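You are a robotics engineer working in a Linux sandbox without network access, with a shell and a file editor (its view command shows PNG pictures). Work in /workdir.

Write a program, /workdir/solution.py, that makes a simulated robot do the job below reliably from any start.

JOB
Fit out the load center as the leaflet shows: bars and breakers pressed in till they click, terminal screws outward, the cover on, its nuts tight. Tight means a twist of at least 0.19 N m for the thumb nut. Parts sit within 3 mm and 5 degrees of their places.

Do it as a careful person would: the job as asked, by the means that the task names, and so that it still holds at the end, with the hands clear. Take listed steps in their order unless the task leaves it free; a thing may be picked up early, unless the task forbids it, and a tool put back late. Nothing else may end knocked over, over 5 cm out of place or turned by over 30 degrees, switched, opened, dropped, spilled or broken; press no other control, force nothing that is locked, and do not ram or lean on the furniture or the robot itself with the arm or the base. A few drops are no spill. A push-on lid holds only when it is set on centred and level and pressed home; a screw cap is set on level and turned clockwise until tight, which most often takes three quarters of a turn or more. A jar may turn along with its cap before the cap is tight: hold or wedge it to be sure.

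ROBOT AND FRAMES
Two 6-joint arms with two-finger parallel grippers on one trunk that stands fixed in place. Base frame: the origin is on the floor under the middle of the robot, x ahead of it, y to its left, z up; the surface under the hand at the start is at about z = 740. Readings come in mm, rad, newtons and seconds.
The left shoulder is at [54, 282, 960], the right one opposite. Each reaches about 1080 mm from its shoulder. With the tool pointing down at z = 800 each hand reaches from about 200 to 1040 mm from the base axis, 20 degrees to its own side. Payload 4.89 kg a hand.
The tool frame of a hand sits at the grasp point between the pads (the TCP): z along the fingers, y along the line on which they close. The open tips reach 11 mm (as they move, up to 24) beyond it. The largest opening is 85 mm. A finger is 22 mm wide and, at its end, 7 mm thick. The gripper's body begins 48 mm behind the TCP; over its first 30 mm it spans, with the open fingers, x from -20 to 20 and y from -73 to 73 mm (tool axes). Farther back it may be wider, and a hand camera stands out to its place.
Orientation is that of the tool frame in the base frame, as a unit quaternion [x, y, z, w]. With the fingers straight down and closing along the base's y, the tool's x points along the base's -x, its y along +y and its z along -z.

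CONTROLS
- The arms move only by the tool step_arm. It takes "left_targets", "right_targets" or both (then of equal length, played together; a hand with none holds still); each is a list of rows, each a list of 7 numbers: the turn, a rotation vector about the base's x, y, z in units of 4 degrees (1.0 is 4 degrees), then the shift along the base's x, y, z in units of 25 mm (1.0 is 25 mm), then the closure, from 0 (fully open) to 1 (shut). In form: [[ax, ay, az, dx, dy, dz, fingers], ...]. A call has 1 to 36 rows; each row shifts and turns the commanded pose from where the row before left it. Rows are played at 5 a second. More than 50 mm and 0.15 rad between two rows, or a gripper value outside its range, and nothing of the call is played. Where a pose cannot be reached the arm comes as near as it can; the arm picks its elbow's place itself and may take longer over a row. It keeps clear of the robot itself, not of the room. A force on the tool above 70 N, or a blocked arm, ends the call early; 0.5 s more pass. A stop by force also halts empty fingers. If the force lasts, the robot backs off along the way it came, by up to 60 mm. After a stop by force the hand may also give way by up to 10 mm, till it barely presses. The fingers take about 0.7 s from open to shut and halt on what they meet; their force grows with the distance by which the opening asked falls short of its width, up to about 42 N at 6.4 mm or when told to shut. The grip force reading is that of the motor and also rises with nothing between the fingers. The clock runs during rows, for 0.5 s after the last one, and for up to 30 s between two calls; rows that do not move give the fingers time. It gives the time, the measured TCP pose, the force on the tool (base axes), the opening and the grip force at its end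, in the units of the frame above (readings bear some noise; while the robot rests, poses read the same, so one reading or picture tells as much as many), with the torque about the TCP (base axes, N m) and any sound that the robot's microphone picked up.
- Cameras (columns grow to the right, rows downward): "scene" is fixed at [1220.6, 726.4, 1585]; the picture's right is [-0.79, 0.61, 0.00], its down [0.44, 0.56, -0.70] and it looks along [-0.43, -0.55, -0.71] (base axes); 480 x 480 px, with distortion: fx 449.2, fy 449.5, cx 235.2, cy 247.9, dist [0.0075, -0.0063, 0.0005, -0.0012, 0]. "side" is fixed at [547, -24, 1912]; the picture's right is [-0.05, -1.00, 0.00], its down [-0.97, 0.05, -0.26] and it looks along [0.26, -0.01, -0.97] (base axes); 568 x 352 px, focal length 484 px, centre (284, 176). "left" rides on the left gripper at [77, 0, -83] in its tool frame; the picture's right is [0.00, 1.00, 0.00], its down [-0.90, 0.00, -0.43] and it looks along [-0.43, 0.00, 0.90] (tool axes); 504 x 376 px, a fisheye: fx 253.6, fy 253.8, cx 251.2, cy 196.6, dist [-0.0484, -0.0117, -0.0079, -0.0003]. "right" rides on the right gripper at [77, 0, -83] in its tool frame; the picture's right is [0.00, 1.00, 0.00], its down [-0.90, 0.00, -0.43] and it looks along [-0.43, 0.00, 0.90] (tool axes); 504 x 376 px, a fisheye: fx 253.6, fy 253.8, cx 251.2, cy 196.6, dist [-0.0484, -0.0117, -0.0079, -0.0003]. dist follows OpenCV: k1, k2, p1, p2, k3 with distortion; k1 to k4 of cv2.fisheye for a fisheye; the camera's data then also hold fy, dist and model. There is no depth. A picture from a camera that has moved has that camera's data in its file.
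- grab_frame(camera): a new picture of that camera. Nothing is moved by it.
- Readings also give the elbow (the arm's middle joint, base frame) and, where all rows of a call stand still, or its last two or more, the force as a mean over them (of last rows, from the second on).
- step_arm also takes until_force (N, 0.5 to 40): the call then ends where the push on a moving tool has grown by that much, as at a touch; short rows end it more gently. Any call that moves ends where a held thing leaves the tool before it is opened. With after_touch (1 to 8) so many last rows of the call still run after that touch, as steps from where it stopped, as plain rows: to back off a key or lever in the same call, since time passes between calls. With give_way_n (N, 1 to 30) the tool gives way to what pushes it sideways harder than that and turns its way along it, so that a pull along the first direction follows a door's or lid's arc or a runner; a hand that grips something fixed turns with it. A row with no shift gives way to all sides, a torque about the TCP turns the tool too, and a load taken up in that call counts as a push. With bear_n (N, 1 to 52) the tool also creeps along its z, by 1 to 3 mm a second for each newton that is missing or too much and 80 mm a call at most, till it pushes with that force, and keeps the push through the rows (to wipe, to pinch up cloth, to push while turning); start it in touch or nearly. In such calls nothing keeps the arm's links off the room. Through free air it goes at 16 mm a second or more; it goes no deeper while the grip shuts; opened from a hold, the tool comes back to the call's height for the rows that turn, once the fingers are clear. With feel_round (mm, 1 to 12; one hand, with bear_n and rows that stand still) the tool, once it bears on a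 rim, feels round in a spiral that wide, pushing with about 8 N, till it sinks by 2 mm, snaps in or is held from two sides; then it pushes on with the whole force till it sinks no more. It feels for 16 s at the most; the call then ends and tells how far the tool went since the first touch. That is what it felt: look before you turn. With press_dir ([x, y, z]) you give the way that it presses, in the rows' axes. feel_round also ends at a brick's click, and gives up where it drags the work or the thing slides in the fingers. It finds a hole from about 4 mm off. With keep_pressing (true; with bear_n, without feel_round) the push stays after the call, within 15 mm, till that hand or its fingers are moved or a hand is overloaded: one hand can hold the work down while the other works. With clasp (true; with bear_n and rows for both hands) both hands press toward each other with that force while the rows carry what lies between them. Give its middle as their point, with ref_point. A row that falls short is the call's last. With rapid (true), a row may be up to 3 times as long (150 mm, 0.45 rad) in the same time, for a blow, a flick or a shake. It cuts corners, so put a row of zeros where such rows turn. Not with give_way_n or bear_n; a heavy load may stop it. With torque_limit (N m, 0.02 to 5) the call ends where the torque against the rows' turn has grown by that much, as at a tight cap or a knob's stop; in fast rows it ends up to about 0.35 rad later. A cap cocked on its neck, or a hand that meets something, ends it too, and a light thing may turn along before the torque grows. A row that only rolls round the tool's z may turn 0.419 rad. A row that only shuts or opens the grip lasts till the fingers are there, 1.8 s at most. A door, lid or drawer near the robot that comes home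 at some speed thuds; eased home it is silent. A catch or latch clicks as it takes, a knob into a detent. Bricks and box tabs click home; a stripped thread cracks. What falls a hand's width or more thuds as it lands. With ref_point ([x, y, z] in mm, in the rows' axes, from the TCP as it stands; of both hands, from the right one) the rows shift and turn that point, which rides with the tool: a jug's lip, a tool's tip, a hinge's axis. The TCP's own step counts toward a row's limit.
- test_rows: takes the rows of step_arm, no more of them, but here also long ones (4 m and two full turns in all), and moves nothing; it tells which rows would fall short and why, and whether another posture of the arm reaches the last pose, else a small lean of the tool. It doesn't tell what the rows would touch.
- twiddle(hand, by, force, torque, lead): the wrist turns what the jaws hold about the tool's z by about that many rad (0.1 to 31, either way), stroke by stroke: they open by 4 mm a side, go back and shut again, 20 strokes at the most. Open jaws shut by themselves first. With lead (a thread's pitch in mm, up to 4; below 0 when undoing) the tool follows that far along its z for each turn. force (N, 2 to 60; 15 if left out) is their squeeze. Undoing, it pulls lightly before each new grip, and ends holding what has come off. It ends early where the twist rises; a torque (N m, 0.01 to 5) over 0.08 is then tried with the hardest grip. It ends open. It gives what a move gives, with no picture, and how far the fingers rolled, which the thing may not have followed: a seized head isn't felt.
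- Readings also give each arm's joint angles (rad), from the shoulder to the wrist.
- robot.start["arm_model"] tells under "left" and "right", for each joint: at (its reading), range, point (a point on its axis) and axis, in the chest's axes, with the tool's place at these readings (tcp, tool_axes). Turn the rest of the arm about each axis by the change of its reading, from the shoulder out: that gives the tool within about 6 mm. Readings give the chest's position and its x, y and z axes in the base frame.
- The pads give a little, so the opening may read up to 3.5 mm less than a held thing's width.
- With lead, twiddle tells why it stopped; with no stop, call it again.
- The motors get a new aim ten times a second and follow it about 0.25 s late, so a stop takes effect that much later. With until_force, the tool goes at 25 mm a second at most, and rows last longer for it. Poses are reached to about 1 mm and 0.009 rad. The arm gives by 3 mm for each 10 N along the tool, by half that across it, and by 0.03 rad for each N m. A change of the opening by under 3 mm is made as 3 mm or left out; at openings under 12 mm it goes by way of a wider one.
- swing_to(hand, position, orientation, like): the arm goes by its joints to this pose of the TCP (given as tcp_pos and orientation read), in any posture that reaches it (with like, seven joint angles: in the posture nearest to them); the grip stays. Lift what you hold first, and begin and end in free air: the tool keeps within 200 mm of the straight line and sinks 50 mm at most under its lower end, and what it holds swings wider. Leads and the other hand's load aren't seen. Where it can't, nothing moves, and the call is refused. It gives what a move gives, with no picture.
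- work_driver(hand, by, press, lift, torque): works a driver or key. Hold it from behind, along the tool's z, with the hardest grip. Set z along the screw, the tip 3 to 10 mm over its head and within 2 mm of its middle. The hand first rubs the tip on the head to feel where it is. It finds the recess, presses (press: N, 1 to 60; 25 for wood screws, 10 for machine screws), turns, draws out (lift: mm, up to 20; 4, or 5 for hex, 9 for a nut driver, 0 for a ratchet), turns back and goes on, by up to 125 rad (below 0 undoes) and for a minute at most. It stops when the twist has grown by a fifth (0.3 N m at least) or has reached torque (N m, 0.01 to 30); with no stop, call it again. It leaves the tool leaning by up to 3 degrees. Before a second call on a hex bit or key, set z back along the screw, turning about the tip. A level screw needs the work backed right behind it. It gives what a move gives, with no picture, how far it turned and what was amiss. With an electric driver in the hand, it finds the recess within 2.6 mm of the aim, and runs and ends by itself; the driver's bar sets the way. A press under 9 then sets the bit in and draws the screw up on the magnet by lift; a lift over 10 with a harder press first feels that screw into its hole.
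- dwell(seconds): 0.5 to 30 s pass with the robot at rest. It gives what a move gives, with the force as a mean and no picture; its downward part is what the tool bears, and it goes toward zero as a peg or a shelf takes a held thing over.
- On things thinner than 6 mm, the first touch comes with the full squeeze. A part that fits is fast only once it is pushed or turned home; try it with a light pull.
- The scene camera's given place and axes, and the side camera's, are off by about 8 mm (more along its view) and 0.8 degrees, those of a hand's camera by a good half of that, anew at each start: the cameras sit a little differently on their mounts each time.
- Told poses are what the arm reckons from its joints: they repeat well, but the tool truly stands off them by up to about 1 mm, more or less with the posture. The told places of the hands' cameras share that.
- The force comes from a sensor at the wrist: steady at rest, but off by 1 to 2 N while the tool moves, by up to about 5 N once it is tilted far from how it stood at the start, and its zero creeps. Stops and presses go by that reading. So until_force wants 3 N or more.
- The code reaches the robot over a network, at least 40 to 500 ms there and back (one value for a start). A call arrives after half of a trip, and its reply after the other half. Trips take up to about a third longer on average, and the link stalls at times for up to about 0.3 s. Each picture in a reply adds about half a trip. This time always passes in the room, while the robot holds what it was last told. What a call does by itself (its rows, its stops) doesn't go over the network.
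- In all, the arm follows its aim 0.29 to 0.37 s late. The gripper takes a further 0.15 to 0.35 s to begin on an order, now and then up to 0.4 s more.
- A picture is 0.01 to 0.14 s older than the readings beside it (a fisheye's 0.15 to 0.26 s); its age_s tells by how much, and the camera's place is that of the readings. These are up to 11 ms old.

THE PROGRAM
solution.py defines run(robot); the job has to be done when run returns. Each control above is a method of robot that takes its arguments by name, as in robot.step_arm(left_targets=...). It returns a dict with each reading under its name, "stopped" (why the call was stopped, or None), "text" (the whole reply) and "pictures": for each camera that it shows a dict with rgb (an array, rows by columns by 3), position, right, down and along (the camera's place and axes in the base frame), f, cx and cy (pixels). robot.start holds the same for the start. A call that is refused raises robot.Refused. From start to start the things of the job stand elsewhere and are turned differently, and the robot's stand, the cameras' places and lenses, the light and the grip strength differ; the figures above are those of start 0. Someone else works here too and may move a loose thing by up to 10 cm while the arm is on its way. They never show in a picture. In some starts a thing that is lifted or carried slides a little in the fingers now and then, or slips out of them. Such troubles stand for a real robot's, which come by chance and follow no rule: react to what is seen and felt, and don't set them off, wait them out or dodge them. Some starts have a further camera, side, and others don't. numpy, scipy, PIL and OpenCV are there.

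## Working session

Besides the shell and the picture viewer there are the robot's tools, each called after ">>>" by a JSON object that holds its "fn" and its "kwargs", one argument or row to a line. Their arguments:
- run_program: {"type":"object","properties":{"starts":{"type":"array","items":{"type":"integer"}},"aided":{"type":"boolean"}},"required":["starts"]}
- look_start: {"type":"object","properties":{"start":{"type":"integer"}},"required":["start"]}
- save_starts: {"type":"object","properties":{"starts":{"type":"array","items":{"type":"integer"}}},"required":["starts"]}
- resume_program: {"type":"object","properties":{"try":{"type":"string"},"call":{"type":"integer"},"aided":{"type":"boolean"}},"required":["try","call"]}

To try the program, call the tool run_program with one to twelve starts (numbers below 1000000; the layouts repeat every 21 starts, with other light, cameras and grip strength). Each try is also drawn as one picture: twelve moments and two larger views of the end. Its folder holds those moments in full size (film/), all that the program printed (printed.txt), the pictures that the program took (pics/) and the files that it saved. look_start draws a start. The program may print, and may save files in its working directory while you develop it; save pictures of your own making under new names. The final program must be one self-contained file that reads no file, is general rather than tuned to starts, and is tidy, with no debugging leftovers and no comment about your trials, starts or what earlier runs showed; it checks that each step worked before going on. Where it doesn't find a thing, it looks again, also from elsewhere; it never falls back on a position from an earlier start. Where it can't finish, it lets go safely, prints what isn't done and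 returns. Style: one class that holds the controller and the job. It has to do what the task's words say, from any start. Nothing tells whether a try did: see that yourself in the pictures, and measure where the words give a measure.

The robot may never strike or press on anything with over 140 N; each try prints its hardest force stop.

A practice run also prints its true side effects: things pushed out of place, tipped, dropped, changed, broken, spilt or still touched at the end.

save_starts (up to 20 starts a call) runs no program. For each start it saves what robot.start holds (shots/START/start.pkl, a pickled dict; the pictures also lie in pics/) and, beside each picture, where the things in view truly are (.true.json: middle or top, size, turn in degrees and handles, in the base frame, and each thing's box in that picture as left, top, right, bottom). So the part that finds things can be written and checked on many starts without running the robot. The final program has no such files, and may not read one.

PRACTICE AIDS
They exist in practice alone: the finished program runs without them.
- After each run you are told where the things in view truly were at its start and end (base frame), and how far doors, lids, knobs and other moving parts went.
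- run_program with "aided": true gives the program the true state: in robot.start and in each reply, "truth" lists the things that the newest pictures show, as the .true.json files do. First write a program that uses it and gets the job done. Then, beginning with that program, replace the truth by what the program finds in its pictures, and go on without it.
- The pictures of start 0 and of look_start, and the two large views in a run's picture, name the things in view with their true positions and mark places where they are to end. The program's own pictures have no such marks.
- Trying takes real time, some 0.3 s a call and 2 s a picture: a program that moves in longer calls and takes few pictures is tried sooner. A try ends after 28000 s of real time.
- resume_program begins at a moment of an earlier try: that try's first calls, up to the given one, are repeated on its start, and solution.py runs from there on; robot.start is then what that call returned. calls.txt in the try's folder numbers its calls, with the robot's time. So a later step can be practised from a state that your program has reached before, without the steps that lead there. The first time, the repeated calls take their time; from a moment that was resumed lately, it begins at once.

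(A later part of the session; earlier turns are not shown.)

```bash
cd /workdir && for r in 017_start2 017_start3; do echo == $r; grep -v '^ *\. ' runs/$r/log.txt | grep -v 'check t\|pick t\|choose t\|let_go\|free_spot t\|hunt t\|=> check\|=> pick True' | cut -c1-170 | tail -n +28; done | head -330
```

```text
== 017_start2
     <thumb nut [1028.5  193.4  747.     6.1] q=0.94>
     <thumb nut [1017.3  143.7  747.    -6.6] q=0.94>
     <thumb nut [1059.2  400.3  747.    -0.7] q=0.93>
     <thumb nut [904.5 385.1 747.   -0. ] q=0.94>
     <ground bar [962.7 294.2 750.6 111.8] q=0.91>
     <neutral bar [1198.  -191.   750.6   -2.7] q=0.79>
 => choose <left <neutral bar [908.8 242.7 750.6  83.3] q=0.95> direct=True cost=4 w=12 roll=0 [909.  244.6 773.   83.3  -0.6  -5. ]>
 click_in t239 call 109
 => click_in True
=> fit True
fit t261 call 118 <ground bar [   0.  -142.3   41.6    0. ] q=0.00>
 => choose <left <ground bar [962.7 294.2 750.6 111.8] q=0.91> direct=True cost=29 w=12 roll=20 [954.2 296.7 772.7 -70.9  23.8  -7. ]>
 click_in t284 call 128
 => click_in False
 recover t286 call 129
  examine t290 call 132 ground bar [931.6 205.2 844. ]
    hunt# 0 [30, 31, 32]
   => hunt [<ground bar [995.7 293.5 746.1 108.5] up[0.0, 1.0, 0.0] q=0.97>a0.53 e0.87]
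    hunt# 1 [33, 34, 35, 36]
   => hunt [<ground bar [996.5 293.5 746.1 108.6] up[-0.0, 1.0, -0.0] q=0.97>a0.52 e0.91]
     truth [('ground bar', [996.0, 294.0, 746.0], -161.0, 90)]
  => examine <ground bar [996.5 293.5 746.1 108.6] up[-0.0, 1.0, -0.0] q=0.97>a0.52 e0.91
 => choose <left <ground bar [996.5 293.5 746.1 108.6] up[-0.0, 1.0, -0.0] q=0.97>a0.52 e0.91 direct=False cost=268 w=20 roll=0 [999.9 282.9 766.1 -71.4  12.8 -37.9]>
 set_down t396 call 166
  => free_spot [599.6  61.1 778.8 -60.  -25.   43.3]
 => set_down True
 => choose <left <ground bar [589.4  78.  790.  100.9] up[1.0, 0.0, 0.0] q=1.00> direct=False cost=153 w=12 roll=0 [603.3  86.  803.5  29.9 -43.4 -24.9]>
 set_down t429 call 180
  => free_spot [577.9  85.3 766.6 -30.   34.6 -20. ]
 => set_down True
 => choose <left <ground bar [589.   78.2 750.6 149.8] q=1.00> direct=True cost=23 w=12 roll=20 [580.8  74.9 772.7 -32.8  23.1   9.2]>
 click_in t462 call 194
 => click_in True
=> fit True
fit t488 call 211 <main breaker [  0.  122.1  46.8   0. ] q=0.00>
 => choose <right <main breaker [ 955.8 -325.   772.7   19.2] q=0.89> direct=True cost=8 w=51 roll=0 [ 951.7 -326.4  794.5   19.2    9.4    3.3]>
 click_in t512 call 220
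 => click_in True
=> fit True
fit t538 call 235 <red breaker [41.  52.4 46.8  0. ] q=0.00>
 => choose <right <red breaker [ 973.3 -415.   772.7    5.7] q=0.95> direct=True cost=40 w=44 roll=6 [ 971.7 -420.8  813.8  -83.5    4.3   15.5]>
 click_in t558 call 245
 => click_in True
=> fit True
fit t647 call 312 <yellow breaker [41.  13.1 46.8  0. ] q=0.00>
 => choose <right <yellow breaker [ 639.4 -176.6  772.7  -26.8] q=0.95> direct=True cost=2 w=44 roll=0 [ 638.6 -178.2  808.8   63.2    2.3    4.5]>
 click_in t667 call 320
 => click_in True
=> fit True
fit t691 call 333 <blue breaker [ 41.  -13.1  46.8   0. ] q=0.00>
 => choose <right <blue breaker [ 625.1 -362.4  772.7  -28.2] q=0.96> direct=True cost=2 w=44 roll=0 [ 625.1 -362.4  807.9   61.8    0.     0. ]>
 click_in t708 call 341
 => click_in True
=> fit True
fit t731 call 353 <white breaker [ 41.  -39.3  46.8   0. ] q=0.00>
 => choose <right <white breaker [ 875.1 -434.8  772.7   18.6] q=0.86> direct=True cost=4 w=44 roll=0 [ 875.1 -434.8  807.9  -71.4    0.    -0. ]>
 click_in t751 call 361
 => click_in True
=> fit True
fit t778 call 377 <yellow breaker [ 41.  -65.5  46.8   0. ] q=0.00>
 => choose <right <yellow breaker [ 729.1 -290.4  772.7   -5.9] q=0.91> direct=True cost=4 w=44 roll=0 [ 729.1 -290.4  807.9   84.1    0.     0. ]>
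 click_in t801 call 387
 => click_in True
=> fit True
fit t824 call 400 <yellow breaker [-41.   65.5  46.8 180. ] q=0.00>
 => choose <right <yellow breaker [ 850.3 -300.7  772.7  -11.7] q=0.97> direct=True cost=5 w=44 roll=0 [ 850.3 -300.7  807.9   78.3    0.     0. ]>
 click_in t840 call 408
 => click_in True
=> fit True
fit t867 call 422 <blue breaker [-41.   39.3  46.8 180. ] q=0.00>
 => choose <right <blue breaker [ 625.1 -267.   772.7   11. ] q=0.98> direct=True cost=3 w=44 roll=0 [ 625.1 -267.   807.9  -79.     0.    -0. ]>
 click_in t884 call 430
 => click_in True
=> fit True
fit t913 call 446 <red breaker [-41.   -0.   46.8 180. ] q=0.00>
 => choose <right <red breaker [ 973.4 -239.8  772.7   12.9] q=0.92> direct=True cost=35 w=44 roll=6 [ 971.5 -240.2  811.5  -77.1    5.8    1.3]>
 click_in t935 call 456
 => click_in True
=> fit True
fit t1060 call 550 <white breaker [-41.  -39.3  46.8 180. ] q=0.00>
 => choose <right <white breaker [ 746.7 -242.7  772.7   -0.9] q=0.84> direct=True cost=4 w=44 roll=0 [ 746.7 -242.7  807.9   89.1    0.     0. ]>
 click_in t1079 call 560
 => click_in True
=> fit True
fit t1110 call 577 <blue breaker [-41.  -65.5  46.8 180. ] q=0.00>
 => choose <right <blue breaker [ 772.3 -423.8  772.7   19.1] q=0.98> direct=True cost=3 w=44 roll=0 [ 772.3 -423.8  807.9  -70.9    0.    -0. ]>
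 click_in t1126 call 585
 => click_in True
=> fit True
fit t1156 call 601 <cover [ 0.   0.  78.8  0. ] q=0.00>
 => choose <left <cover [745.5 391.8 757.7  -4.3] q=0.99> direct=True cost=-0 w=12 roll=0 [745.5 391.8 778.   85.7   0.    0. ]>
 put_cover_on t1178 call 610
 => put_cover_on True
=> fit True
fit t1230 call 647 <thumb nut [-97.  152.   70.8   0. ] q=0.00>
 => choose <left <thumb nut [906.1 385.1 747.   -5.8] q=0.86> direct=True cost=-0 w=26 roll=0 [906.1 385.1 768.    9.2   0.    0. ]>
 screw_on t1250 call 655
  twist t1262 call 661 1 rose to the torque
  => twist True
  feel_height t1431 call 664 left [722.5 150.8 817.8]
  => feel_height 818.2610080311836
 => screw_on True
=> fit True
fit t1443 call 671 <thumb nut [  97.  -152.    70.8    0. ] q=0.00>
 => choose <left <thumb nut [1058.5  400.9  747.     6.4] q=0.93> direct=False cost=111 w=26 roll=0 [1052.   401.8  766.9   -8.6   19.8   -3. ]>
 set_down t1462 call 679
  => free_spot [622.7 238.6 767.   -0.   20.   -0. ]
 => set_down True
 => choose <right <thumb nut [629.1 237.6 747.1   0.1] q=1.00> direct=True cost=-0 w=26 roll=0 [629.1 237.6 768.1  45.1   0.    0. ]>
 screw_on t1501 call 694
 => screw_on False
 recover t1503 call 695
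  examine t1507 call 698 thumb nut [689.5 157.3 857.9]
    hunt# 2 [55, 56, 57]
   => hunt [<thumb nut [ 681.6  144.7  747.1 -150.2] q=0.90>a0.59 e0.58]
     truth []
  => examine <thumb nut [ 681.6  144.7  747.1 -150.2] q=0.90>a0.59 e0.58
 => choose <left <thumb nut [ 681.6  144.7  747.1 -150.2] q=0.90>a0.59 e0.58 direct=False cost=100 w=26 roll=0 [678.3 144.8 767.8  -0.2  10.   -0. ]>
 set_down t1562 call 717
  => free_spot [626.1 199.4 767.8 -15.    9.7  -2.6]
 => set_down True
 => choose <right <thumb nut [ 629.3  198.9  747.1 -150.5] q=1.00> direct=True cost=-0 w=26 roll=0 [629.3 198.9 768.1  44.5   0.    0. ]>
 screw_on t1602 call 734
  twist t1613 call 739 1 rose to the torque
  => twist True
  feel_height t1782 call 742 right [ 917.3 -152.6  817.8]
  => feel_height 818.3795871910895
 => screw_on True
=> fit True
fit t1793 call 749 <thumb nut [ 97.  152.   70.8   0. ] q=0.00>
 => choose <left <thumb nut [1029.   194.3  747.     3. ] q=0.89> direct=False cost=125 w=26 roll=0 [1023.2  197.2  770.3  -27.    17.8   -9.1]>
 set_down t1817 call 758
  => free_spot [902.6 279.3 769.7  -0.   20.   -0. ]
 => set_down True
 => choose <left <thumb nut [909.1 278.6 747.1  29.6] q=1.00> direct=True cost=-0 w=26 roll=0 [909.1 278.6 768.1  -0.4   0.   -0. ]>
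 screw_on t1847 call 772
  twist t1856 call 777 1 rose to the torque
  => twist True
  feel_height t2023 call 780 left [916.5 151.4 817.8]
  => feel_height 818.3610080311836
 => screw_on True
=> fit True
fit t2035 call 787 <thumb nut [ -97.  -152.    70.8    0. ] q=0.00>
 => choose <left <thumb nut [1017.4  144.2  747.    -5.8] q=0.92> direct=False cost=133 w=26 roll=0 [1014.3  142.8  769.  -155.8   27.4   12.3]>
 set_down t2058 call 797
  => free_spot [909.1 275.9 769.1 -90.   -0.   30. ]
 => set_down True
 => choose <left <thumb nut [909.6 279.3 747.1  59.7] q=1.00> direct=True cost=-0 w=26 roll=0 [909.6 279.3 768.1  -0.3   0.    0. ]>
 screw_on t2091 call 811
  twist t2104 call 818 1 rose to the torque
  => twist True
  feel_height t2273 call 821 left [ 723.3 -153.2  817.8]
  => feel_height 818.2610080311836
 => screw_on True
=> fit True
== 017_start3
     <neutral bar [949.  254.3 751.   76.4] q=0.95>
     <yellow breaker [ 729.1 -216.7  773.1    2.8] q=0.98>
     <blue breaker [ 697.7 -425.   773.1   34.9] q=0.97>
     <ground bar [975.5 445.8 751.   91.4] q=0.96>
     <red breaker [1021.3 -398.4  773.1    8.1] q=0.97>
     <thumb nut [1011.3  225.8  747.4    7.5] q=0.94>
     <thumb nut [1094.1  358.2  747.4    2.1] q=0.94>
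     <yellow breaker [ 842.3 -362.6  773.1  -18.2] q=0.93>
     <thumb nut [956.4 348.2 747.4   6.5] q=0.94>
     <yellow breaker [ 844.4 -303.5  773.1   -6.8] q=0.93>
     <thumb nut [1009.8  142.3  747.4    3.4] q=0.89>
     <red breaker [1021.7 -217.7  773.1   36.1] q=0.93>a0.81 e0.61
 => choose <left <neutral bar [949.  254.3 751.   76.4] q=0.95> direct=True cost=4 w=12 roll=0 [949.5 256.1 773.4  76.4  -1.2  -4.9]>
 click_in t293 call 119
 => click_in False
 recover t300 call 120
  examine t304 call 123 neutral bar [871.5  38.1 846.2]
    hunt# 2 [32, 33, 34]
   => hunt [<neutral bar [886.5  59.6 761.1 -90.2] up[-0.0, -1.0, -0.0] q=0.88>a0.90 e0.76]
     truth [('neutral bar', [887.0, 60.0, 760.0], 26.0, 90)]
  => examine <neutral bar [886.5  59.6 761.1 -90.2] up[-0.0, -1.0, -0.0] q=0.88>a0.90 e0.76
 drag t329 call 133 <neutral bar [   0.  -106.    41.6    0. ] q=0.00>
  examine t364 call 139 neutral bar [886.5  59.6 761.1]
    hunt# 3 [35, 36, 37]
   => hunt [<neutral bar [886.8  87.8 759.3  89.9] up[-0.18, 0.98, 0.03] q=0.86>a0.91 e0.66 <neutral bar [894.6 -55.4 787.7 -90.4] up[-0.07, 0.41, 0.91] q=0.38>a0.50 e0.0
     truth [('neutral bar', [887.0, 88.0, 759.0], 90.0, 90)]
  => examine <neutral bar [886.8  87.8 759.3  89.9] up[-0.18, 0.98, 0.03] q=0.86>a0.91 e0.66
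 => drag True
 => choose <left <neutral bar [886.8  87.8 759.3  89.9] up[-0.18, 0.98, 0.03] q=0.86>a0.91 e0.66 direct=False cost=311 w=20 roll=0 [886.1  48.7 789.1 -89.8   1.5  -0.5]>
 set_down t424 call 157
  => free_spot [627.8  18.  768.7 -30.   -8.7   5. ]
 => set_down True
 => choose <left <neutral bar [589.1  40.6 746.5 149.6] up[-0.0, 1.0, -0.0] q=1.00> direct=False cost=260 w=20 roll=0 [543.   67.6 766.4 -30.4  34.5 -20.2]>
 set_down t455 call 171
  => free_spot [607.1  70.  843.8 -30.  -43.3  25. ]
 => set_down True
 => choose <left <neutral bar [589.4  79.5 790.4  76.4] up[1.0, 0.0, 0.0] q=1.00> direct=False cost=153 w=12 roll=0 [597.5  93.4 779.3  59.9 -25.1 -43.3]>
 set_down t489 call 185
  => free_spot [599.4  74.5 767.  -30.   34.6 -20. ]
 => set_down True
 => choose <left <neutral bar [590.3  80.6 751.  149.6] q=1.00> direct=True cost=-2 w=12 roll=0 [588.7  81.6 773.4 -30.4   4.3  -2.5]>
 click_in t523 call 199
 => click_in True
=> fit True
fit t545 call 213 <ground bar [   0.  -142.3   41.6    0. ] q=0.00>
 => choose <left <ground bar [975.5 445.8 751.   91.4] q=0.96> direct=True cost=40 w=12 roll=-25 [966.7 451.1 773.9  88.1  24.8 -14.9]>
 click_in t569 call 221
 => click_in False
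 set_down t944 call 505
  => free_spot [ 593.9 -123.3  774.3  -30.   -13.     7.5]
 => set_down True
 => choose <right <ground bar [ 590.2 -120.2  751.   -30. ] q=1.00> direct=True cost=35 w=12 roll=25 [ 590.6 -130.4  773.9  -26.7   -1.2   28.9]>
 click_in t992 call 522
 => click_in True
=> fit True
fit t1014 call 535 <main breaker [  0.  122.1  46.8   0. ] q=0.00>
 => choose <right <main breaker [1029.1 -316.5  773.1    0. ] q=0.96> direct=True cost=11 w=51 roll=0 [1022.6 -316.5  794.5    0.    15.     0. ]>
 click_in t1034 call 543
 => click_in False
 set_down t1219 call 680
  => free_spot [584.3 116.8 794.5  30.   13.    7.5]
 => set_down False
 recover t1224 call 681
  examine t1228 call 684 main breaker [590.5 119.7 797.1]
    hunt# 4 [45, 46, 47]
   => hunt [<main breaker [615.7 127.4 773.1  29.6] q=0.98>a0.92 e0.62]
     truth [('main breaker', [616.0, 127.0, 773.0], -60.0, 0)]
  => examine <main breaker [615.7 127.4 773.1  29.6] q=0.98>a0.92 e0.62
 => choose <left <main breaker [615.7 127.4 773.1  29.6] q=0.98>a0.92 e0.62 direct=True cost=1 w=44 roll=0 [615.7 127.4 808.3 -60.4   0.    0. ]>
 click_in t1284 call 703
 => click_in True
=> fit True
fit t1306 call 716 <red breaker [41.  52.4 46.8  0. ] q=0.00>
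 => choose <right <red breaker [1021.3 -398.4  773.1    8.1] q=0.97> direct=False cost=109 w=51 roll=0 [1014.9 -399.3  794.5    8.1   14.9    2.1]>
 set_down t1333 call 727
  => free_spot [ 583.9 -123.2  794.5   30.    13.     7.5]
 => set_down True
 => choose <left <red breaker [ 589.3 -120.7  773.1   30. ] q=1.00> direct=True cost=2 w=44 roll=0 [ 589.3 -120.7  808.3  -60.     0.    -0. ]>
 click_in t1375 call 744
 => click_in True
=> fit True
fit t1402 call 759 <yellow breaker [41.  13.1 46.8  0. ] q=0.00>
 => choose <right <yellow breaker [ 729.1 -216.7  773.1    2.8] q=0.98> direct=True cost=5 w=44 roll=0 [ 729.2 -218.4  809.2   92.8   -0.2    5. ]>
 click_in t1428 call 770
 => click_in True
=> fit True
fit t1451 call 781 <blue breaker [ 41.  -13.1  46.8   0. ] q=0.00>
 => choose <right <blue breaker [ 697.7 -425.   773.1   34.9] q=0.97> direct=True cost=1 w=44 roll=0 [ 697.7 -425.   808.3  -55.1    0.    -0. ]>
 click_in t1474 call 791
 => click_in True
=> fit True
fit t1504 call 806 <white breaker [ 41.  -39.3  46.8   0. ] q=0.00>
 => choose <right <white breaker [ 865.5 -423.4  773.1    9. ] q=0.96> direct=True cost=5 w=44 roll=0 [ 865.5 -423.4  808.3  -81.     0.    -0. ]>
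 click_in t1522 call 814
 => click_in True
=> fit True
fit t1548 call 827 <yellow breaker [ 41.  -65.5  46.8   0. ] q=0.00>
 => choose <right <yellow breaker [ 844.8 -304.4  773.1   -6.9] q=0.96> direct=True cost=5 w=44 roll=0 [ 844.8 -304.4  808.3   83.1    0.     0. ]>
 click_in t1569 call 835
 => click_in True
=> fit True
fit t1593 call 847 <yellow breaker [-41.   65.5  46.8 180. ] q=0.00>
 => choose <right <yellow breaker [ 842.8 -363.1  773.1  -18.3] q=0.93> direct=True cost=5 w=44 roll=0 [ 842.8 -363.1  808.3   71.7    0.     0. ]>
 click_in t1610 call 855
 => click_in True
=> fit True
fit t1646 call 874 <blue breaker [-41.   39.3  46.8 180. ] q=0.00>
 => choose <right <blue breaker [ 623.8 -261.   773.1   15.1] q=0.97> direct=True cost=3 w=44 roll=0 [ 623.8 -261.   808.3  -74.9    0.    -0. ]>
 click_in t1665 call 882
 => click_in True
=> fit True
fit t1693 call 895 <red breaker [-41.   -0.   46.8 180. ] q=0.00>
 => choose <right <red breaker [1021.7 -217.7  773.1   36.1] q=0.93>a0.81 e0.61 direct=False cost=114 w=51 roll=0 [1014.8 -222.8  793.8   36.1   16.2   11.8]>
 set_down t1711 call 903
  => free_spot [ 900.6 -360.5  793.8    0.    20.     0. ]
 => set_down True
 => choose <right <red breaker [ 910.  -361.2  773.1   -0.1] q=1.00> direct=True cost=6 w=44 roll=0 [ 910.  -361.2  808.3  -90.1   -0.    -0. ]>
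 click_in t1743 call 917
 => click_in True
=> fit True
fit t1772 call 931 <white breaker [-41.  -39.3  46.8 180. ] q=0.00>
 => choose <right <white breaker [ 892.3 -222.9  773.1  -19.6] q=0.77> direct=True cost=5 w=44 roll=0 [ 892.3 -222.9  808.3   70.4    0.     0. ]>
 recover t1792 call 941
  examine t1796 call 944 white breaker [ 893.  -222.4  797. ]
    hunt# 5 [60, 61, 62]
   => hunt [<white breaker [ 898.5 -226.6  773.1  -21.9] q=0.94>a0.90 e0.58]
     truth [('branch breaker', [899.0, -227.0, 773.0], -112.0, 0)]
  => examine <white breaker [ 898.5 -226.6  773.1  -21.9] q=0.94>a0.90 e0.58
 => choose <right <white breaker [ 898.5 -226.6  773.1  -21.9] q=0.94>a0.90 e0.58 direct=True cost=5 w=44 roll=0 [ 898.5 -226.6  808.3   68.1    0.     0. ]>
 click_in t1851 call 962
 => click_in True
=> fit True
fit t1879 call 975 <blue breaker [-41.  -65.5  46.8 180. ] q=0.00>
 => choose <right <blue breaker [ 744.8 -316.5  773.1   10.8] q=0.98> direct=True cost=4 w=44 roll=0 [ 744.8 -316.5  808.3  -79.2    0.    -0. ]>
 click_in t1898 call 985
 => click_in True
=> fit True
fit t1926 call 998 <cover [ 0.   0.  78.8  0. ] q=0.00>
 => choose <left <cover [771.9 421.4 758.1  -0.2] q=1.00> direct=True cost=-0 w=12 roll=0 [771.9 421.4 778.4  89.8   0.    0. ]>
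 put_cover_on t1949 call 1007
 => put_cover_on True
=> fit True
fit t1968 call 1016 <thumb nut [-97.  152.   70.8   0. ] q=0.00>
 => choose <left <thumb nut [956.6 349.1 747.4   3.1] q=0.88> direct=True cost=-0 w=26 roll=0 [956.6 349.1 768.4   3.1   0.    0. ]>
 screw_on t1990 call 1024
  twist t2001 call 1029 1 rose to the torque
  => twist True
  feel_height t2168 call 1032 left [722.9 151.8 818.2]
  => feel_height 818.6803044320715
 => screw_on True
=> fit True
fit t2181 call 1039 <thumb nut [  97.  -152.    70.8    0. ] q=0.00>
 => choose <left <thumb nut [1011.7  225.6  747.4    4.6] q=0.93> direct=False cost=110 w=26 roll=0 [1005.3  226.7  767.3  -10.4   19.7   -3.6]>
 set_down t2200 call 1047
  => free_spot [623.7 201.6 767.4 -15.   19.3  -5.2]
 => set_down True
 => choose <right <thumb nut [629.9 200.4 747.5   0.1] q=1.00> direct=True cost=-0 w=26 roll=0 [629.9 200.4 768.5  45.1  -0.    0. ]>
 screw_on t2243 call 1064
  twist t2256 call 1069 1 rose to the torque
  => twist True
  feel_height t2424 call 1072 right [ 916.5 -152.5  818.2]
  => feel_height 818.6798891585614
 => screw_on True
=> fit True
fit t2437 call 1079 <thumb nut [ 97.  152.   70.8   0. ] q=0.00>
 => choose <left <thumb nut [1009.4  143.3  747.4   -5.8] q=0.93> direct=False cost=121 w=26 roll=0 [1003.   142.2  768.1 -170.8   19.7    3.2]>
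  examine t2450 call 1083 thumb nut [1009.4  143.3  747.4]
    hunt# 6 [70, 71, 72]
   => hunt [<thumb nut [1009.9  142.5  747.5   80. ] q=0.97>a0.78 e0.89 <thumb nut [868.9  15.3 817.2 102. ] up[-0.2, -0.18, 0.96] q=0.23>a0.35 e0.26]
     truth [('thumb nut', [1011.0, 142.0, 747.0], -117.0, 0)]
  => examine <thumb nut [1009.9  142.5  747.5   80. ] q=0.97>a0.78 e0.89
 set_down t2504 call 1101
  => free_spot [910.2 279.5 769.7 -15.   19.3  -5.2]
```

View /workdir/runs/017_start2/film.png

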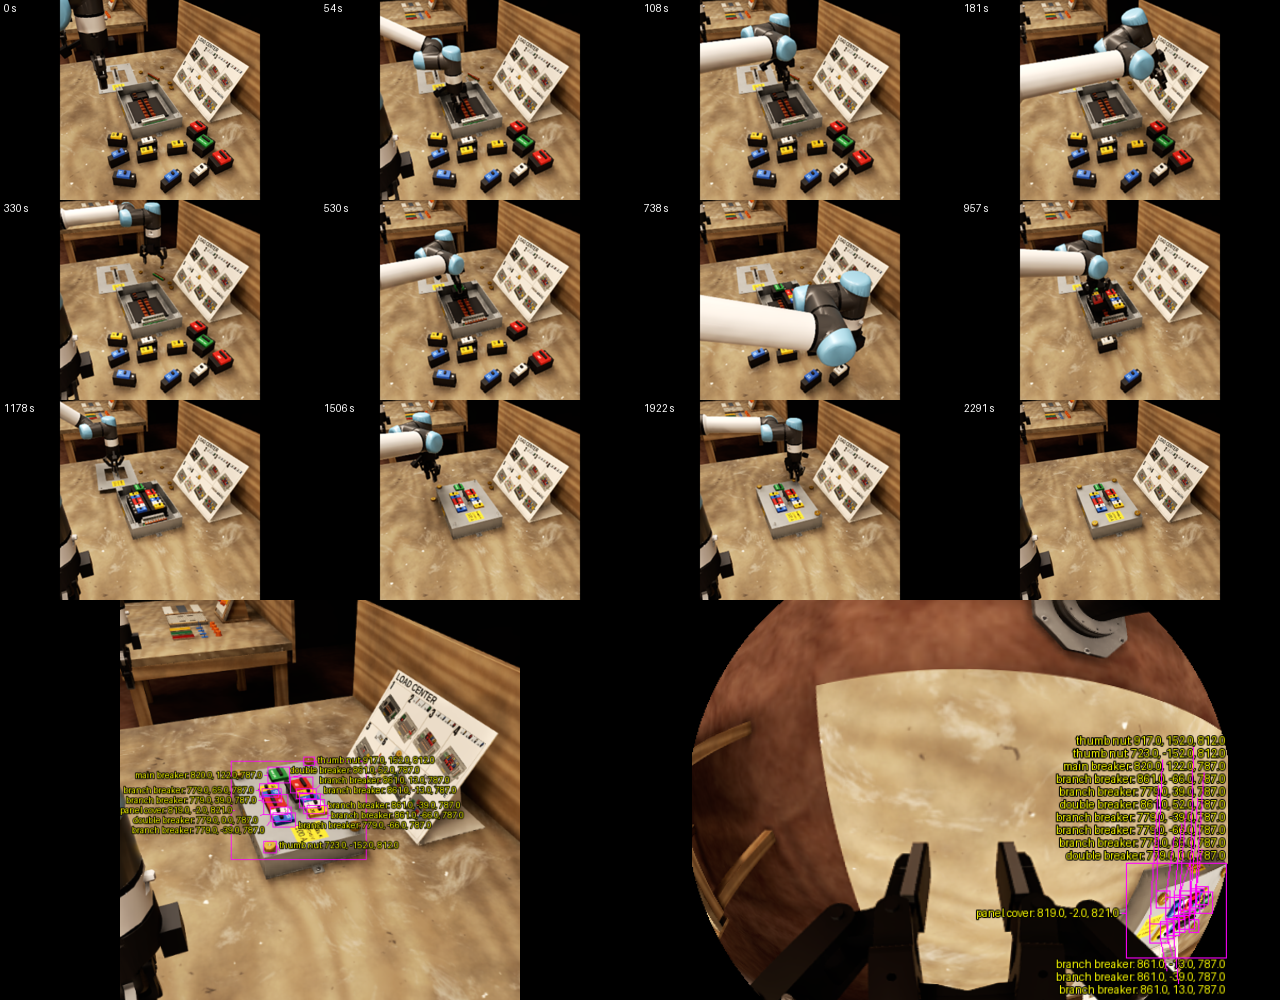

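```bash
cd /workdir && grep '^ *\. ' runs/017_start3/log.txt | awk '$2>=214 && $2<=262' | cut -c1-190; echo; grep '^ *\. ' runs/017_start3/log.txt | awk '$2>=536 && $2<=575' | cut -c1-190
```

```text
   . 214 step l n16 u [958.8 442.2 874.   88.    8.4   1.4] F [0.5 0.  0.5] op 28.4 
   . 215 step l n1 u [958.8 442.2 874.   88.    8.4   1.4] F [0.2 0.1 0.4] op 28.4 
   . 216 look 42
  . 217 step l n6 u [924.  450.2 865.6  88.3  25.1 -14.7] F [0.7 0.5 0.7] op 28.4 
  . 218 step l n1 u [924.  450.2 866.   88.4  24.9 -14.7] F [0.8 0.5 0.8] op 28.4 
  . 219 step l n21 u6 [966.1 452.1 775.3  88.2  24.9 -14.7] F [0.4 0.5 1.1] op 28.1 
  . 220 step l n1 u [965.8 452.2 777.7  88.2  25.2 -14.6] F [-0.4  0.   5.3] op 11.9 
  . 221 step l n2 u [965.6 452.  798.6  88.3  24.9 -14.7] F [ 0.7  0.4 -0.2] op 11.9 
  . 222 step l n36 u [ 847.1  -13.1  875.1 -122.8   16.9   -3.2] F [ 0.6  0.5 -0.4] op 11.9 
  . 223 step l n11 u [ 814.9 -139.8  843.   179.9   14.9    0.1] F [1.3 0.3 0. ] op 11.9 
  . 224 step l n1 u [ 815.  -139.8  843.4  179.9   14.9    0.1] F [ 0.9  0.5 -0.1] op 11.9 
  . 225 step l n1 u [ 815.  -139.8  843.4  179.9   14.9    0.1] F [0.9 0.4 0. ] op 11.9 
  . 226 step l n1 u [ 813.9 -142.3  842.   179.9   14.9    0.1] F [ 0.6  0.6 -0.7] op 11.9 
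  . 227 step l n5 u5 [ 814.2 -142.4  825.   179.9   14.9    0.1] F [ 0.7  0.3 -0.1] op 11.9 
  . 228 step l n14 u4 [ 813.9 -142.7  814.1  179.9   15.2    0.2] F [ 1.   0.3 -0.1] op 11.9 TOUCH
  . 229 step l n1 u [ 813.7 -142.4  813.3  179.9   15.3    0.1] F [0.4 0.5 3.6] op 11.9 
  . 230 step l n1 u [ 813.6 -142.4  813.3  179.9   15.3    0.1] F [0.2 0.9 7.7] op 11.9 
  . 231 step l n1 u [ 813.6 -142.4  813.3 -180.    15.3    0.1] F [-0.8  1.2 12.5] op 11.9 
  . 232 step l n1 u [ 813.5 -142.4  813.2 -180.    15.5    0.1] F [-2.1  2.3 17.1] op 11.9 
  . 233 step l n1 u [ 813.5 -142.4  813.1 -180.    15.7    0.1] F [-3.8  3.8 21.4] op 11.9 
  . 234 step l n1 u [ 813.4 -142.4  812.8 -180.    16.    -0.1] F [-1.1  2.8 24.5] op 11.9 
  . 235 step l n1 u [ 813.5 -142.7  811.6  180.    16.2   -0.1] F [-3.7  2.8 27.7] op 11.9 
  . 236 step l n1 u [ 813.7 -142.5  809.4 -180.    16.4   -0.3] F [-0.1  0.9 28.4] op 11.9 
  . 237 step l n1 u [ 813.2 -142.3  802.1  179.9   15.9   -0.1] F [-1.1  0.9 23.9] op 11.9 
  . 238 step l n1 u [ 813.2 -142.3  802.   179.9   16.    -0. ] F [-0.6  3.1 27.6] op 11.9 
  . 239 step l n1 u [ 813.2 -142.3  802.   179.9   15.9   -0.1] F [-1.1  0.3 31.6] op 11.9 
  . 240 step l n1 u [ 813.2 -142.3  802.   179.9   16.    -0.2] F [ 0.   1.  36.5] op 11.9 
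  . 241 step l n1 u [ 813.2 -142.3  802.   179.9   15.9   -0.2] F [-3.9  2.  41.6] op 11.9 
  . 242 step l n1 u [ 813.2 -142.3  802.   179.9   16.    -0.2] F [-2.3  2.9 46.1] op 11.9 
  . 243 step l n1 u [ 813.2 -142.3  802.  -180.    16.    -0.2] F [-2.9  3.6 50.5] op 11.9 
  . 244 step l n1 u [ 813.1 -142.2  802.   180.    16.3   -0.3] F [ 0.1  2.  54.7] op 11.9 
  . 245 step l n1 u [ 809.9 -140.2  807.2  179.9   15.3    0.1] F [ 0.2  0.3 -0.7] op 11.9 
  . 246 step l n1 u [ 815.2 -142.5  807.7  179.9   15.2    0.2] F [ 0.4  0.3 -0.5] op 11.9 
  . 247 step l n4 u4 [ 815.3 -142.2  802.9  180.    15.6    0.1] F [0.4 0.6 0.9] op 11.9 TOUCH
  . 248 step l n1 u [ 815.4 -142.3  802.6 -179.9   15.6    0. ] F [-0.8  0.6  4.1] op 11.9 
  . 249 step l n1 u [ 815.4 -142.6  802.5 -179.9   15.5    0. ] F [-1.2  1.2  7.3] op 11.9 
  . 250 step l n1 u [ 815.5 -142.6  802.5 -179.9   15.5   -0.1] F [-2.   2.3 13.3] op 11.9 
  . 251 step l n1 u [ 815.5 -142.6  802.5 -179.9   15.5   -0.1] F [-0.6  3.2 17.5] op 11.9 
  . 252 step l n1 u [ 815.4 -142.5  802.4 -179.9   15.6   -0.2] F [ 0.5  1.2 21.3] op 11.9 
  . 253 step l n1 u [ 815.3 -142.5  802.3 -179.9   16.    -0.2] F [-1.   2.6 26.3] op 11.9 
  . 254 step l n1 u [ 815.3 -142.6  802.2 -179.8   16.    -0.1] F [-4.9  3.1 31. ] op 11.9 
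  . 255 step l n1 u [ 815.3 -142.5  802.2 -179.9   16.1   -0.2] F [-0.8  0.9 35.2] op 11.9 
  . 256 step l n1 u [ 815.3 -142.5  802.2 -179.9   16.1   -0.2] F [-1.7  1.5 39.8] op 11.9 
  . 257 step l n1 u [ 815.3 -142.5  802.2 -179.9   16.1   -0.2] F [-2.7  2.7 44.6] op 11.9 
  . 258 step l n1 u [ 815.2 -142.6  802.2 -179.9   16.2   -0.2] F [-1.2  3.4 48.9] op 11.9 
  . 259 step l n1 u [ 815.2 -142.5  802.1 -179.9   16.3   -0.2] F [-2.9  1.4 53.5] op 11.9 
  . 260 step l n1 u [ 815.2 -142.5  802.1 -179.9   16.4   -0.2] F [-0.9  2.3 58.1] op 11.9 
  . 261 step l n1 u [ 812.6 -139.9  807.3 -180.    15.1    0.2] F [ 0.5  0.7 -1. ] op 11.9 
  . 262 step l n1 u [ 814.  -141.6  806.9 -180.    14.9    0.3] F [ 0.7  0.2 -0.4] op 11.9 

   . 536 step r n8 u [1022.2 -317.2  857.1    0.    14.8    0.1] F [ 1.2 -1.3 -1. ] op 57.1 
   . 537 step r n1 u [1022.  -317.2  856.8    0.    14.8    0.1] F [ 1.2 -1.5 -1.3] op 57.1 
   . 538 look 44
  . 539 step r n3 u [1023.  -316.9  856.7    0.    14.8    0.1] F [ 1.6 -0.7 -1.1] op 57.1 
  . 540 step r n1 u [1023.  -316.9  856.8    0.    14.8    0.1] F [ 2.  -1.1 -1.3] op 57.1 
  . 541 step r n13 u6 [1022.9 -316.7  794.7    0.    14.8    0.1] F [ 0.7 -1.7 -0.8] op 57.1 
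  . 542 step r n1 u [1022.9 -316.7  794.7    0.    14.8    0.1] F [-0.1 -1.8 -0.5] op 51.2 
  . 543 step r n3 u [1023.  -316.6  825.1    0.    14.7    0.1] F [ 1.4 -1.4 -3.7] op 51.2 
  . 544 step r n22 u [814.2 122.4 846.7   0.2  15.1  -0.1] F [ 2.1 -0.7  8.1] op 45.2 
  . 545 step r n1 u [814.1 122.4 846.7   0.2  15.1  -0.1] F [ 2.6 -0.5  7.9] op 45.2 
  . 546 step r n1 u [814.1 122.4 846.7   0.2  15.1  -0.1] F [ 2.3 -0.3  7.8] op 45.2 
  . 547 step r n1 u [815.1 122.4 845.6  -0.2  15.7   0.1] F [ 4.6  1.5 15.7] op 45.5 
  . 548 step r n1 u [815.2 122.5 845.5  -0.2  15.9   0.1] F [ 4.5  0.9 15.5] op 45.5 
  . 549 step r n1 u [814.1 123.5 843.1  -0.1  15.6   0.3] F [ 7.4  5.  20.5] op 45.5 
  . 550 step r n1 u [814.  123.7 842.8  -0.   15.5   0.3] F [ 7.2  4.6 20.5] op 45.9 
  . 551 step r n1 u [813.5 123.5 840.2   0.1  15.1   0.5] F [ 8.4  8.6 21.1] op 46.5 
  . 552 step r n1 u [813.5 123.4 840.2  -0.   15.1   0.5] F [ 8.3  8.7 20.7] op 46.5 
  . 553 step r n3 u5 [814.  123.3 839.2  -0.1  15.2   0.6] F [ 3.1 -1.2 -1.7] op 46.9 TOUCH
  . 554 step r n1 u [813.8 123.1 839.2  -0.1  15.4   0.8] F [3.5 0.7 1.9] op 46.9 
  . 555 step r n1 u [813.4 123.  839.5  -0.2  15.7   0.7] F [5.  2.6 5.9] op 46.9 
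  . 556 step r n1 u [812.9 122.7 839.6  -0.1  16.    0.9] F [ 6.6  4.7 11.3] op 46.9 
  . 557 step r n1 u [813.2 122.8 839.5  -0.2  15.9   0.8] F [ 5.   4.2 14.7] op 46.9 
  . 558 step r n1 u [813.3 122.7 839.3   0.   16.2   0.9] F [ 6.9  6.6 20. ] op 46.9 
  . 559 step r n1 u [813.5 122.5 839.1  -0.   16.4   1. ] F [ 8.9  7.7 23.8] op 46.9 
  . 560 step r n1 u [814.6 122.4 837.7   0.2  16.8   1.2] F [ 9.3  6.6 27.2] op 46.9 
  . 561 step r n1 u [814.7 122.3 837.5  -0.   16.9   1.3] F [ 9.4  4.9 31.2] op 46.9 
  . 562 step r n1 u [815.1 122.1 837.2  -0.   16.9   1.5] F [ 8.9  6.  35.7] op 46.9 
  . 563 step r n1 u [814.9 122.1 837.3  -0.1  17.    1.8] F [ 9.6  7.4 39.1] op 47.2 
  . 564 step r n1 u [812.  117.7 843.   -0.   15.1   0.6] F [ 1.8 -1.6 -3.3] op 47.2 
  . 565 step r n1 u [815.4 122.1 842.4  -0.   15.1   0.6] F [ 1.  -1.4 -3.5] op 47.2 
  . 566 step r n4 u5 [815.7 121.9 839.   -0.   14.9   0.6] F [ 1.6 -0.5 -2.7] op 47.2 TOUCH
  . 567 step r n1 u [815.9 121.5 838.9  -0.2  15.4   0.8] F [ 3.3 -0.8  2.3] op 47.2 
  . 568 step r n1 u [816.8 121.4 838.7  -0.2  15.5   0.8] F [ 2.6 -2.3  6.8] op 47.2 
  . 569 step r n1 u [817.3 121.4 838.5  -0.3  15.9   0.6] F [ 4.  -3.1 11.3] op 46.9 
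  . 570 step r n1 u [818.  121.1 838.   -0.3  15.9   0.6] F [ 4.9 -3.4 14.2] op 46.9 
  . 571 step r n1 u [815.5 121.6 843.   -0.   15.1   0.6] F [ 1.5 -1.5 -3.8] op 46.9 
  . 572 step r n1 u [814.3 122.6 843.   -0.1  15.1   0.6] F [ 0.8 -1.5 -3.3] op 46.9 
  . 573 step r n4 u5 [815.2 122.4 837.9  -0.   15.3   0.6] F [ 2.4 -1.3 -2.8] op 46.9 TOUCH
  . 574 step r n1 u [815.5 122.6 837.9   0.   15.1   0.3] F [ 2.8 -3.2  1.2] op 46.9 
  . 575 step r n1 u [815.3 122.3 837.8   0.   15.3   0.7] F [ 2.8 -2.4  6.2] op 46.9 
```

```bash
cd /workdir && grep '^ *\. ' runs/017_start2/log.txt | awk '$2>=236 && $2<=312' | cut -c1-150; grep -n 'heard\|left the tool' runs/017_start*/log.txt | grep -v snap | cut -c1-260
```

```text
   . 236 step r n16 u [ 967.1 -422.2  861.3  -83.5    4.6   15.7] F [ 0.3 -0.1  0.4] op 57.5 
   . 237 step r n1 u [ 967.2 -422.2  861.1  -83.6    4.7   15.6] F [0.4 0.1 0.3] op 57.5 
   . 238 look 41
  . 239 step r n3 u [ 967.2 -422.1  861.1  -83.6    4.7   15.6] F [0.3 0.1 0.1] op 57.5 
  . 240 step r n1 u [ 967.2 -422.2  861.1  -83.6    4.7   15.6] F [0.2 0.  0.2] op 57.5 
  . 241 step r n1 u [ 967.2 -422.2  861.1  -83.6    4.7   15.6] F [0.2 0.1 0.2] op 57.5 
  . 242 step r n1 u [ 966.8 -420.6  860.2  -83.1    4.    15.4] F [ 0.2 -0.4  0.1] op 57.5 
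  . 243 step r n10 u6 [ 972.2 -420.7  813.3  -83.1    4.    15.4] F [ 0.9 -0.3  0.4] op 57.5 
  . 244 step r n1 u [ 972.3 -420.7  813.5  -83.1    4.    15.5] F [0.1 0.3 0.9] op 44.8 
  . 245 step r n2 u [ 972.4 -420.4  837.1  -83.1    4.    15.4] F [ 0.6 -0.3 -2.3] op 44.8 
  . 246 step r n21 u [860.2  46.8 851.4 -89.8  -0.5  15.1] F [ 0.4  0.  -2. ] op 44.8 
  . 247 step r n1 u [860.3  46.6 850.6 -89.8  -0.5  15.1] F [ 0.7 -0.2 -1.9] op 44.8 
  . 248 step r n1 u [860.3  46.6 850.6 -89.8  -0.5  15.1] F [ 0.7 -0.4 -2. ] op 44.8 
  . 249 step r n1 u [861.9  46.  851.  -89.7   0.   14.9] F [ 0.3  0.  -2.1] op 44.8 
  . 250 step r n2 u5 [861.8  46.4 844.3 -89.8  -0.1  14.9] F [ 0.6 -0.2 -2.2] op 44.8 
  . 251 step r n14 u4 [861.3  45.7 839.8 -89.8  -0.1  14.9] F [ 0.5 -0.5 -1.7] op 44.8 TOUCH
  . 252 step r n1 u [861.6  45.9 839.8 -89.8  -0.1  14.9] F [1.8 0.1 3.5] op 44.8 
  . 253 step r n1 u [861.8  45.8 839.6 -89.8  -0.3  14.9] F [1.6 0.7 7.9] op 44.8 
  . 254 step r n1 u [862.1  45.8 839.6 -89.8  -0.4  14.9] F [ 2.3  0.8 12.9] op 44.8 
  . 255 step r n1 u [862.2  45.8 839.5 -89.8  -0.5  15. ] F [ 2.8  0.9 18. ] op 44.8 
  . 256 step r n1 u [861.7  45.9 844.5 -89.7   0.   14.9] F [ 0.3 -0.3 -2.2] op 44.8 
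  . 257 step r n1 u [863.   45.9 844.6 -89.7   0.   14.9] F [ 0.5 -0.2 -2.2] op 44.8 
  . 258 step r n14 u4 [862.7  45.9 839.7 -89.8  -0.   15. ] F [ 0.9 -0.4 -1. ] op 44.8 TOUCH
  . 259 step r n1 u [863.   46.  839.6 -89.8  -0.2  14.9] F [1.7 0.3 3.2] op 44.8 
  . 260 step r n1 u [863.1  46.  839.5 -89.8  -0.3  14.9] F [2.  0.4 8.2] op 44.8 
  . 261 step r n1 u [863.3  46.  839.4 -89.8  -0.4  14.9] F [ 2.7  1.1 13. ] op 44.3 
  . 262 step r n1 u [863.4  46.  839.3 -89.8  -0.6  14.9] F [ 3.5  2.  17.6] op 44.3 
  . 263 step r n1 u [863.7  45.9 843.8 -89.7   0.   14.9] F [ 0.6 -0.3 -2.2] op 44.3 
  . 264 step r n1 u [862.7  46.4 844.4 -89.7   0.   14.9] F [ 0.6 -0.3 -2.2] op 44.3 
  . 265 step r n14 u4 [862.1  46.4 839.7 -89.8  -0.   14.8] F [ 0.5 -0.4 -1.6] op 44.3 TOUCH
  . 266 step r n1 u [862.3  46.6 839.6 -89.8  -0.2  14.8] F [1.3 0.3 2.9] op 44.3 
  . 267 step r n1 u [862.5  46.6 839.5 -89.8  -0.2  14.8] F [1.5 0.3 7.6] op 44.3 
  . 268 step r n1 u [862.6  46.6 839.4 -89.8  -0.4  14.9] F [ 2.3  1.1 12.8] op 44.3 
  . 269 step r n1 u [862.9  46.6 839.1 -89.8  -0.5  14.8] F [ 2.9  0.7 18.2] op 44.3 
  . 270 step r n1 u [862.3  47.1 843.7 -89.7   0.   14.9] F [ 0.7 -0.4 -2.1] op 44.3 
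  . 271 step r n1 u [861.7  47.2 844.2 -89.7   0.   14.9] F [ 0.5 -0.5 -2.3] op 44.3 
  . 272 step r n13 u4 [861.3  46.8 839.9 -89.8  -0.1  14.9] F [ 0.7 -0.3 -1.8] op 44.3 TOUCH
  . 273 step r n1 u [861.6  46.9 839.8 -89.8  -0.1  14.9] F [1.9 0.3 3.1] op 44.3 
  . 274 step r n1 u [861.8  46.9 839.7 -89.8  -0.3  14.9] F [ 1.8 -0.1  8.3] op 44.3 
  . 275 step r n1 u [861.8  46.9 839.4 -89.8  -0.4  14.9] F [ 2.3  0.  13.3] op 44.3 
  . 276 step r n1 u [861.7  46.9 839.4 -89.8  -0.3  15. ] F [ 4.1  0.5 17.8] op 44.3 
  . 277 step r n1 u [861.2  47.1 843.8 -89.7  -0.   14.8] F [ 0.4 -0.7 -2.3] op 44.3 
  . 278 step r n1 u [861.3  46.  844.3 -89.8   0.1  14.9] F [ 0.2 -0.5 -1.9] op 44.3 
  . 279 step r n14 u4 [860.9  46.1 839.8 -89.8  -0.1  14.9] F [ 0.2 -0.3 -1.6] op 44.3 TOUCH
  . 280 step r n1 u [861.   45.9 839.8 -89.8  -0.1  14.9] F [1.7 1.  3.6] op 44.3 
  . 281 step r n1 u [861.1  46.  839.6 -89.8  -0.3  14.9] F [2.4 1.5 8.9] op 44.3 
  . 282 step r n1 u [861.3  46.  839.5 -89.8  -0.4  14.9] F [ 2.5  1.8 13.6] op 44.3 
  . 283 step r n1 u [861.7  45.8 839.2 -89.9  -0.5  14.9] F [ 2.7  2.2 18.4] op 44.3 
  . 284 step r n1 u [861.2  45.6 843.2 -89.8  -0.   14.8] F [ 0.3 -0.3 -2.5] op 44.3 
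  . 285 step r n1 u [861.3  45.  844.  -89.8   0.1  14.9] F [ 0.6 -0.3 -2.6] op 44.3 
  . 286 step r n14 u4 [861.2  45.2 839.7 -89.8  -0.   14.8] F [ 0.3 -0.5 -1.9] op 44.3 TOUCH
  . 287 step r n1 u [861.3  45.1 839.6 -89.8  -0.1  14.9] F [1.4 0.7 3.1] op 44.3 
  . 288 step r n1 u [861.4  45.1 839.5 -89.8  -0.3  14.9] F [2.3 1.2 8.5] op 44.3 
  . 289 step r n1 u [861.6  45.1 839.4 -89.8  -0.4  14.9] F [ 2.5  1.1 13.9] op 44.3 
  . 290 step r n1 u [860.8  44.7 843.5 -89.8  -0.   14.8] F [ 0.6 -0.6 -2.5] op 44.3 
  . 291 step r n1 u [862.   44.7 844.1 -89.8  -0.1  14.9] F [ 0.2 -0.5 -2.3] op 44.3 
  . 292 step r n14 u4 [861.6  44.6 839.8 -89.8  -0.1  14.9] F [ 0.2 -0.5 -1.9] op 44.3 TOUCH
  . 293 step r n1 u [861.9  44.8 839.7 -89.8  -0.1  14.9] F [1.4 0.1 3.5] op 44.3 
  . 294 step r n1 u [862.1  44.8 839.6 -89.8  -0.3  14.9] F [1.7 0.8 8.2] op 44.3 
  . 295 step r n1 u [862.4  44.7 839.4 -89.8  -0.4  14.9] F [ 1.9  1.1 12.9] op 44.3 
  . 296 step r n1 u [862.6  44.7 839.3 -89.9  -0.5  14.9] F [ 2.9  1.5 17.8] op 44.3 
  . 297 step r n1 u [862.   44.9 844.2 -89.7   0.   14.9] F [ 0.5 -0.2 -2.3] op 44.3 
  . 298 step r n1 u [864.   45.5 843.4 -89.7   0.   14.9] F [ 0.5  0.  -2.3] op 44.3 
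  . 299 step r n14 u4 [864.4  45.6 838.2 -89.8   0.1  14.9] F [ 0.7 -0.4 -1.7] op 44.3 TOUCH
  . 300 step r n1 u [864.9  45.7 837.3 -89.8   0.1  15. ] F [ 3.2 -0.6  3.4] op 44.3 
  . 301 step r n1 u [865.5  45.5 835.6 -89.8   0.1  15. ] F [ 2.5 -0.3 -0.5] op 44.3 
  . 302 step r n1 u [865.3  46.  831.  -89.8   0.5  15. ] F [3.4 0.4 1.6] op 44.3 
  . 303 step r n1 u [865.5  46.1 830.7 -89.8   0.4  14.9] F [-0.8 -1.5  6.8] op 44.3 
  . 304 step r n1 u [865.3  46.  830.5 -89.7   0.6  15. ] F [-1.6  0.   9.8] op 44.3 
  . 305 step r n1 u [864.9  45.9 829.9 -89.7   0.5  15. ] F [-3.6 -2.6 14.7] op 44.3 
  . 306 step r n1 u [863.4  45.9 828.2 -89.7   0.7  15. ] F [-5.3 -1.7 18. ] op 44.3 
  . 307 step r n1 u [863.   45.9 827.7 -89.7   0.7  15.2] F [-5.2 -0.3 20.5] op 44.0 
  . 308 step r n1 u [862.7  46.1 827.4 -89.7   0.8  15.3] F [-3.1 -1.1 24.7] op 44.0 
  . 309 step r n1 u [860.9  46.  825.9 -89.6   0.6  15.3] F [-7.7 -3.4 26.8] op 44.0  heard: snap
  . 310 step r n1 u [860.9  46.  825.9 -89.6   0.6  15.3] F [-5.4 -2.6  0.4] op 44.0 
  . 311 step r n1 u [860.9  46.  825.9 -89.6   0.6  15.3] F [ 0.5 -0.3  0.2] op 50.5 
  . 312 step r n3 u [861.3  45.5 856.9 -89.6   0.4  14.8] F [ 0.2 -0.6 -0.5] op 50.5 
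runs/017_start2/log.txt:181:  . 129 step l n20 u [923.4 207.  865.1 -56.5  21.9  -5.3] F [ 0.9  0.3 -0.2] op 4.3 stopped in row 7 (left hand): the held thing left the tool; the commanded pose is now the measured one
runs/017_start2/log.txt:957:  . 695 step r n21 u [689.4 157.2 878.9  32.6   0.3   0.3] F [-0.8  0.1 -0.2] op 17.6 stopped in row 7 (right hand): the held thing left the tool; the commanded pose is now the measured one heard: thud
runs/017_start3/log.txt:169:  . 120 step l n36 u [870.5  39.1 868.6 -78.    2.6  -2.3] F [0.5 0.4 0.3] op 4.0 stopped in row 28 (left hand): the held thing left the tool; the commanded pose is now the measured one
runs/017_start3/log.txt:827:  . 681 step r n13 u [584.9 116.5 818.4  29.9  13.1   7.4] F [ 2.3 -1.9 -0.6] op 42.9 stopped in row 13 (right hand): the held thing left the tool; the commanded pose is now the measured one
runs/017_start3/log.txt:1222:  . 941 step r n3 u [ 893.  -222.5  832.2   69.8    0.     0.2] F [ 1.5 -0.8 -1.5] op 35.3 stopped in row 3 (right hand): the held thing left the tool; the commanded pose is now the measured one
```

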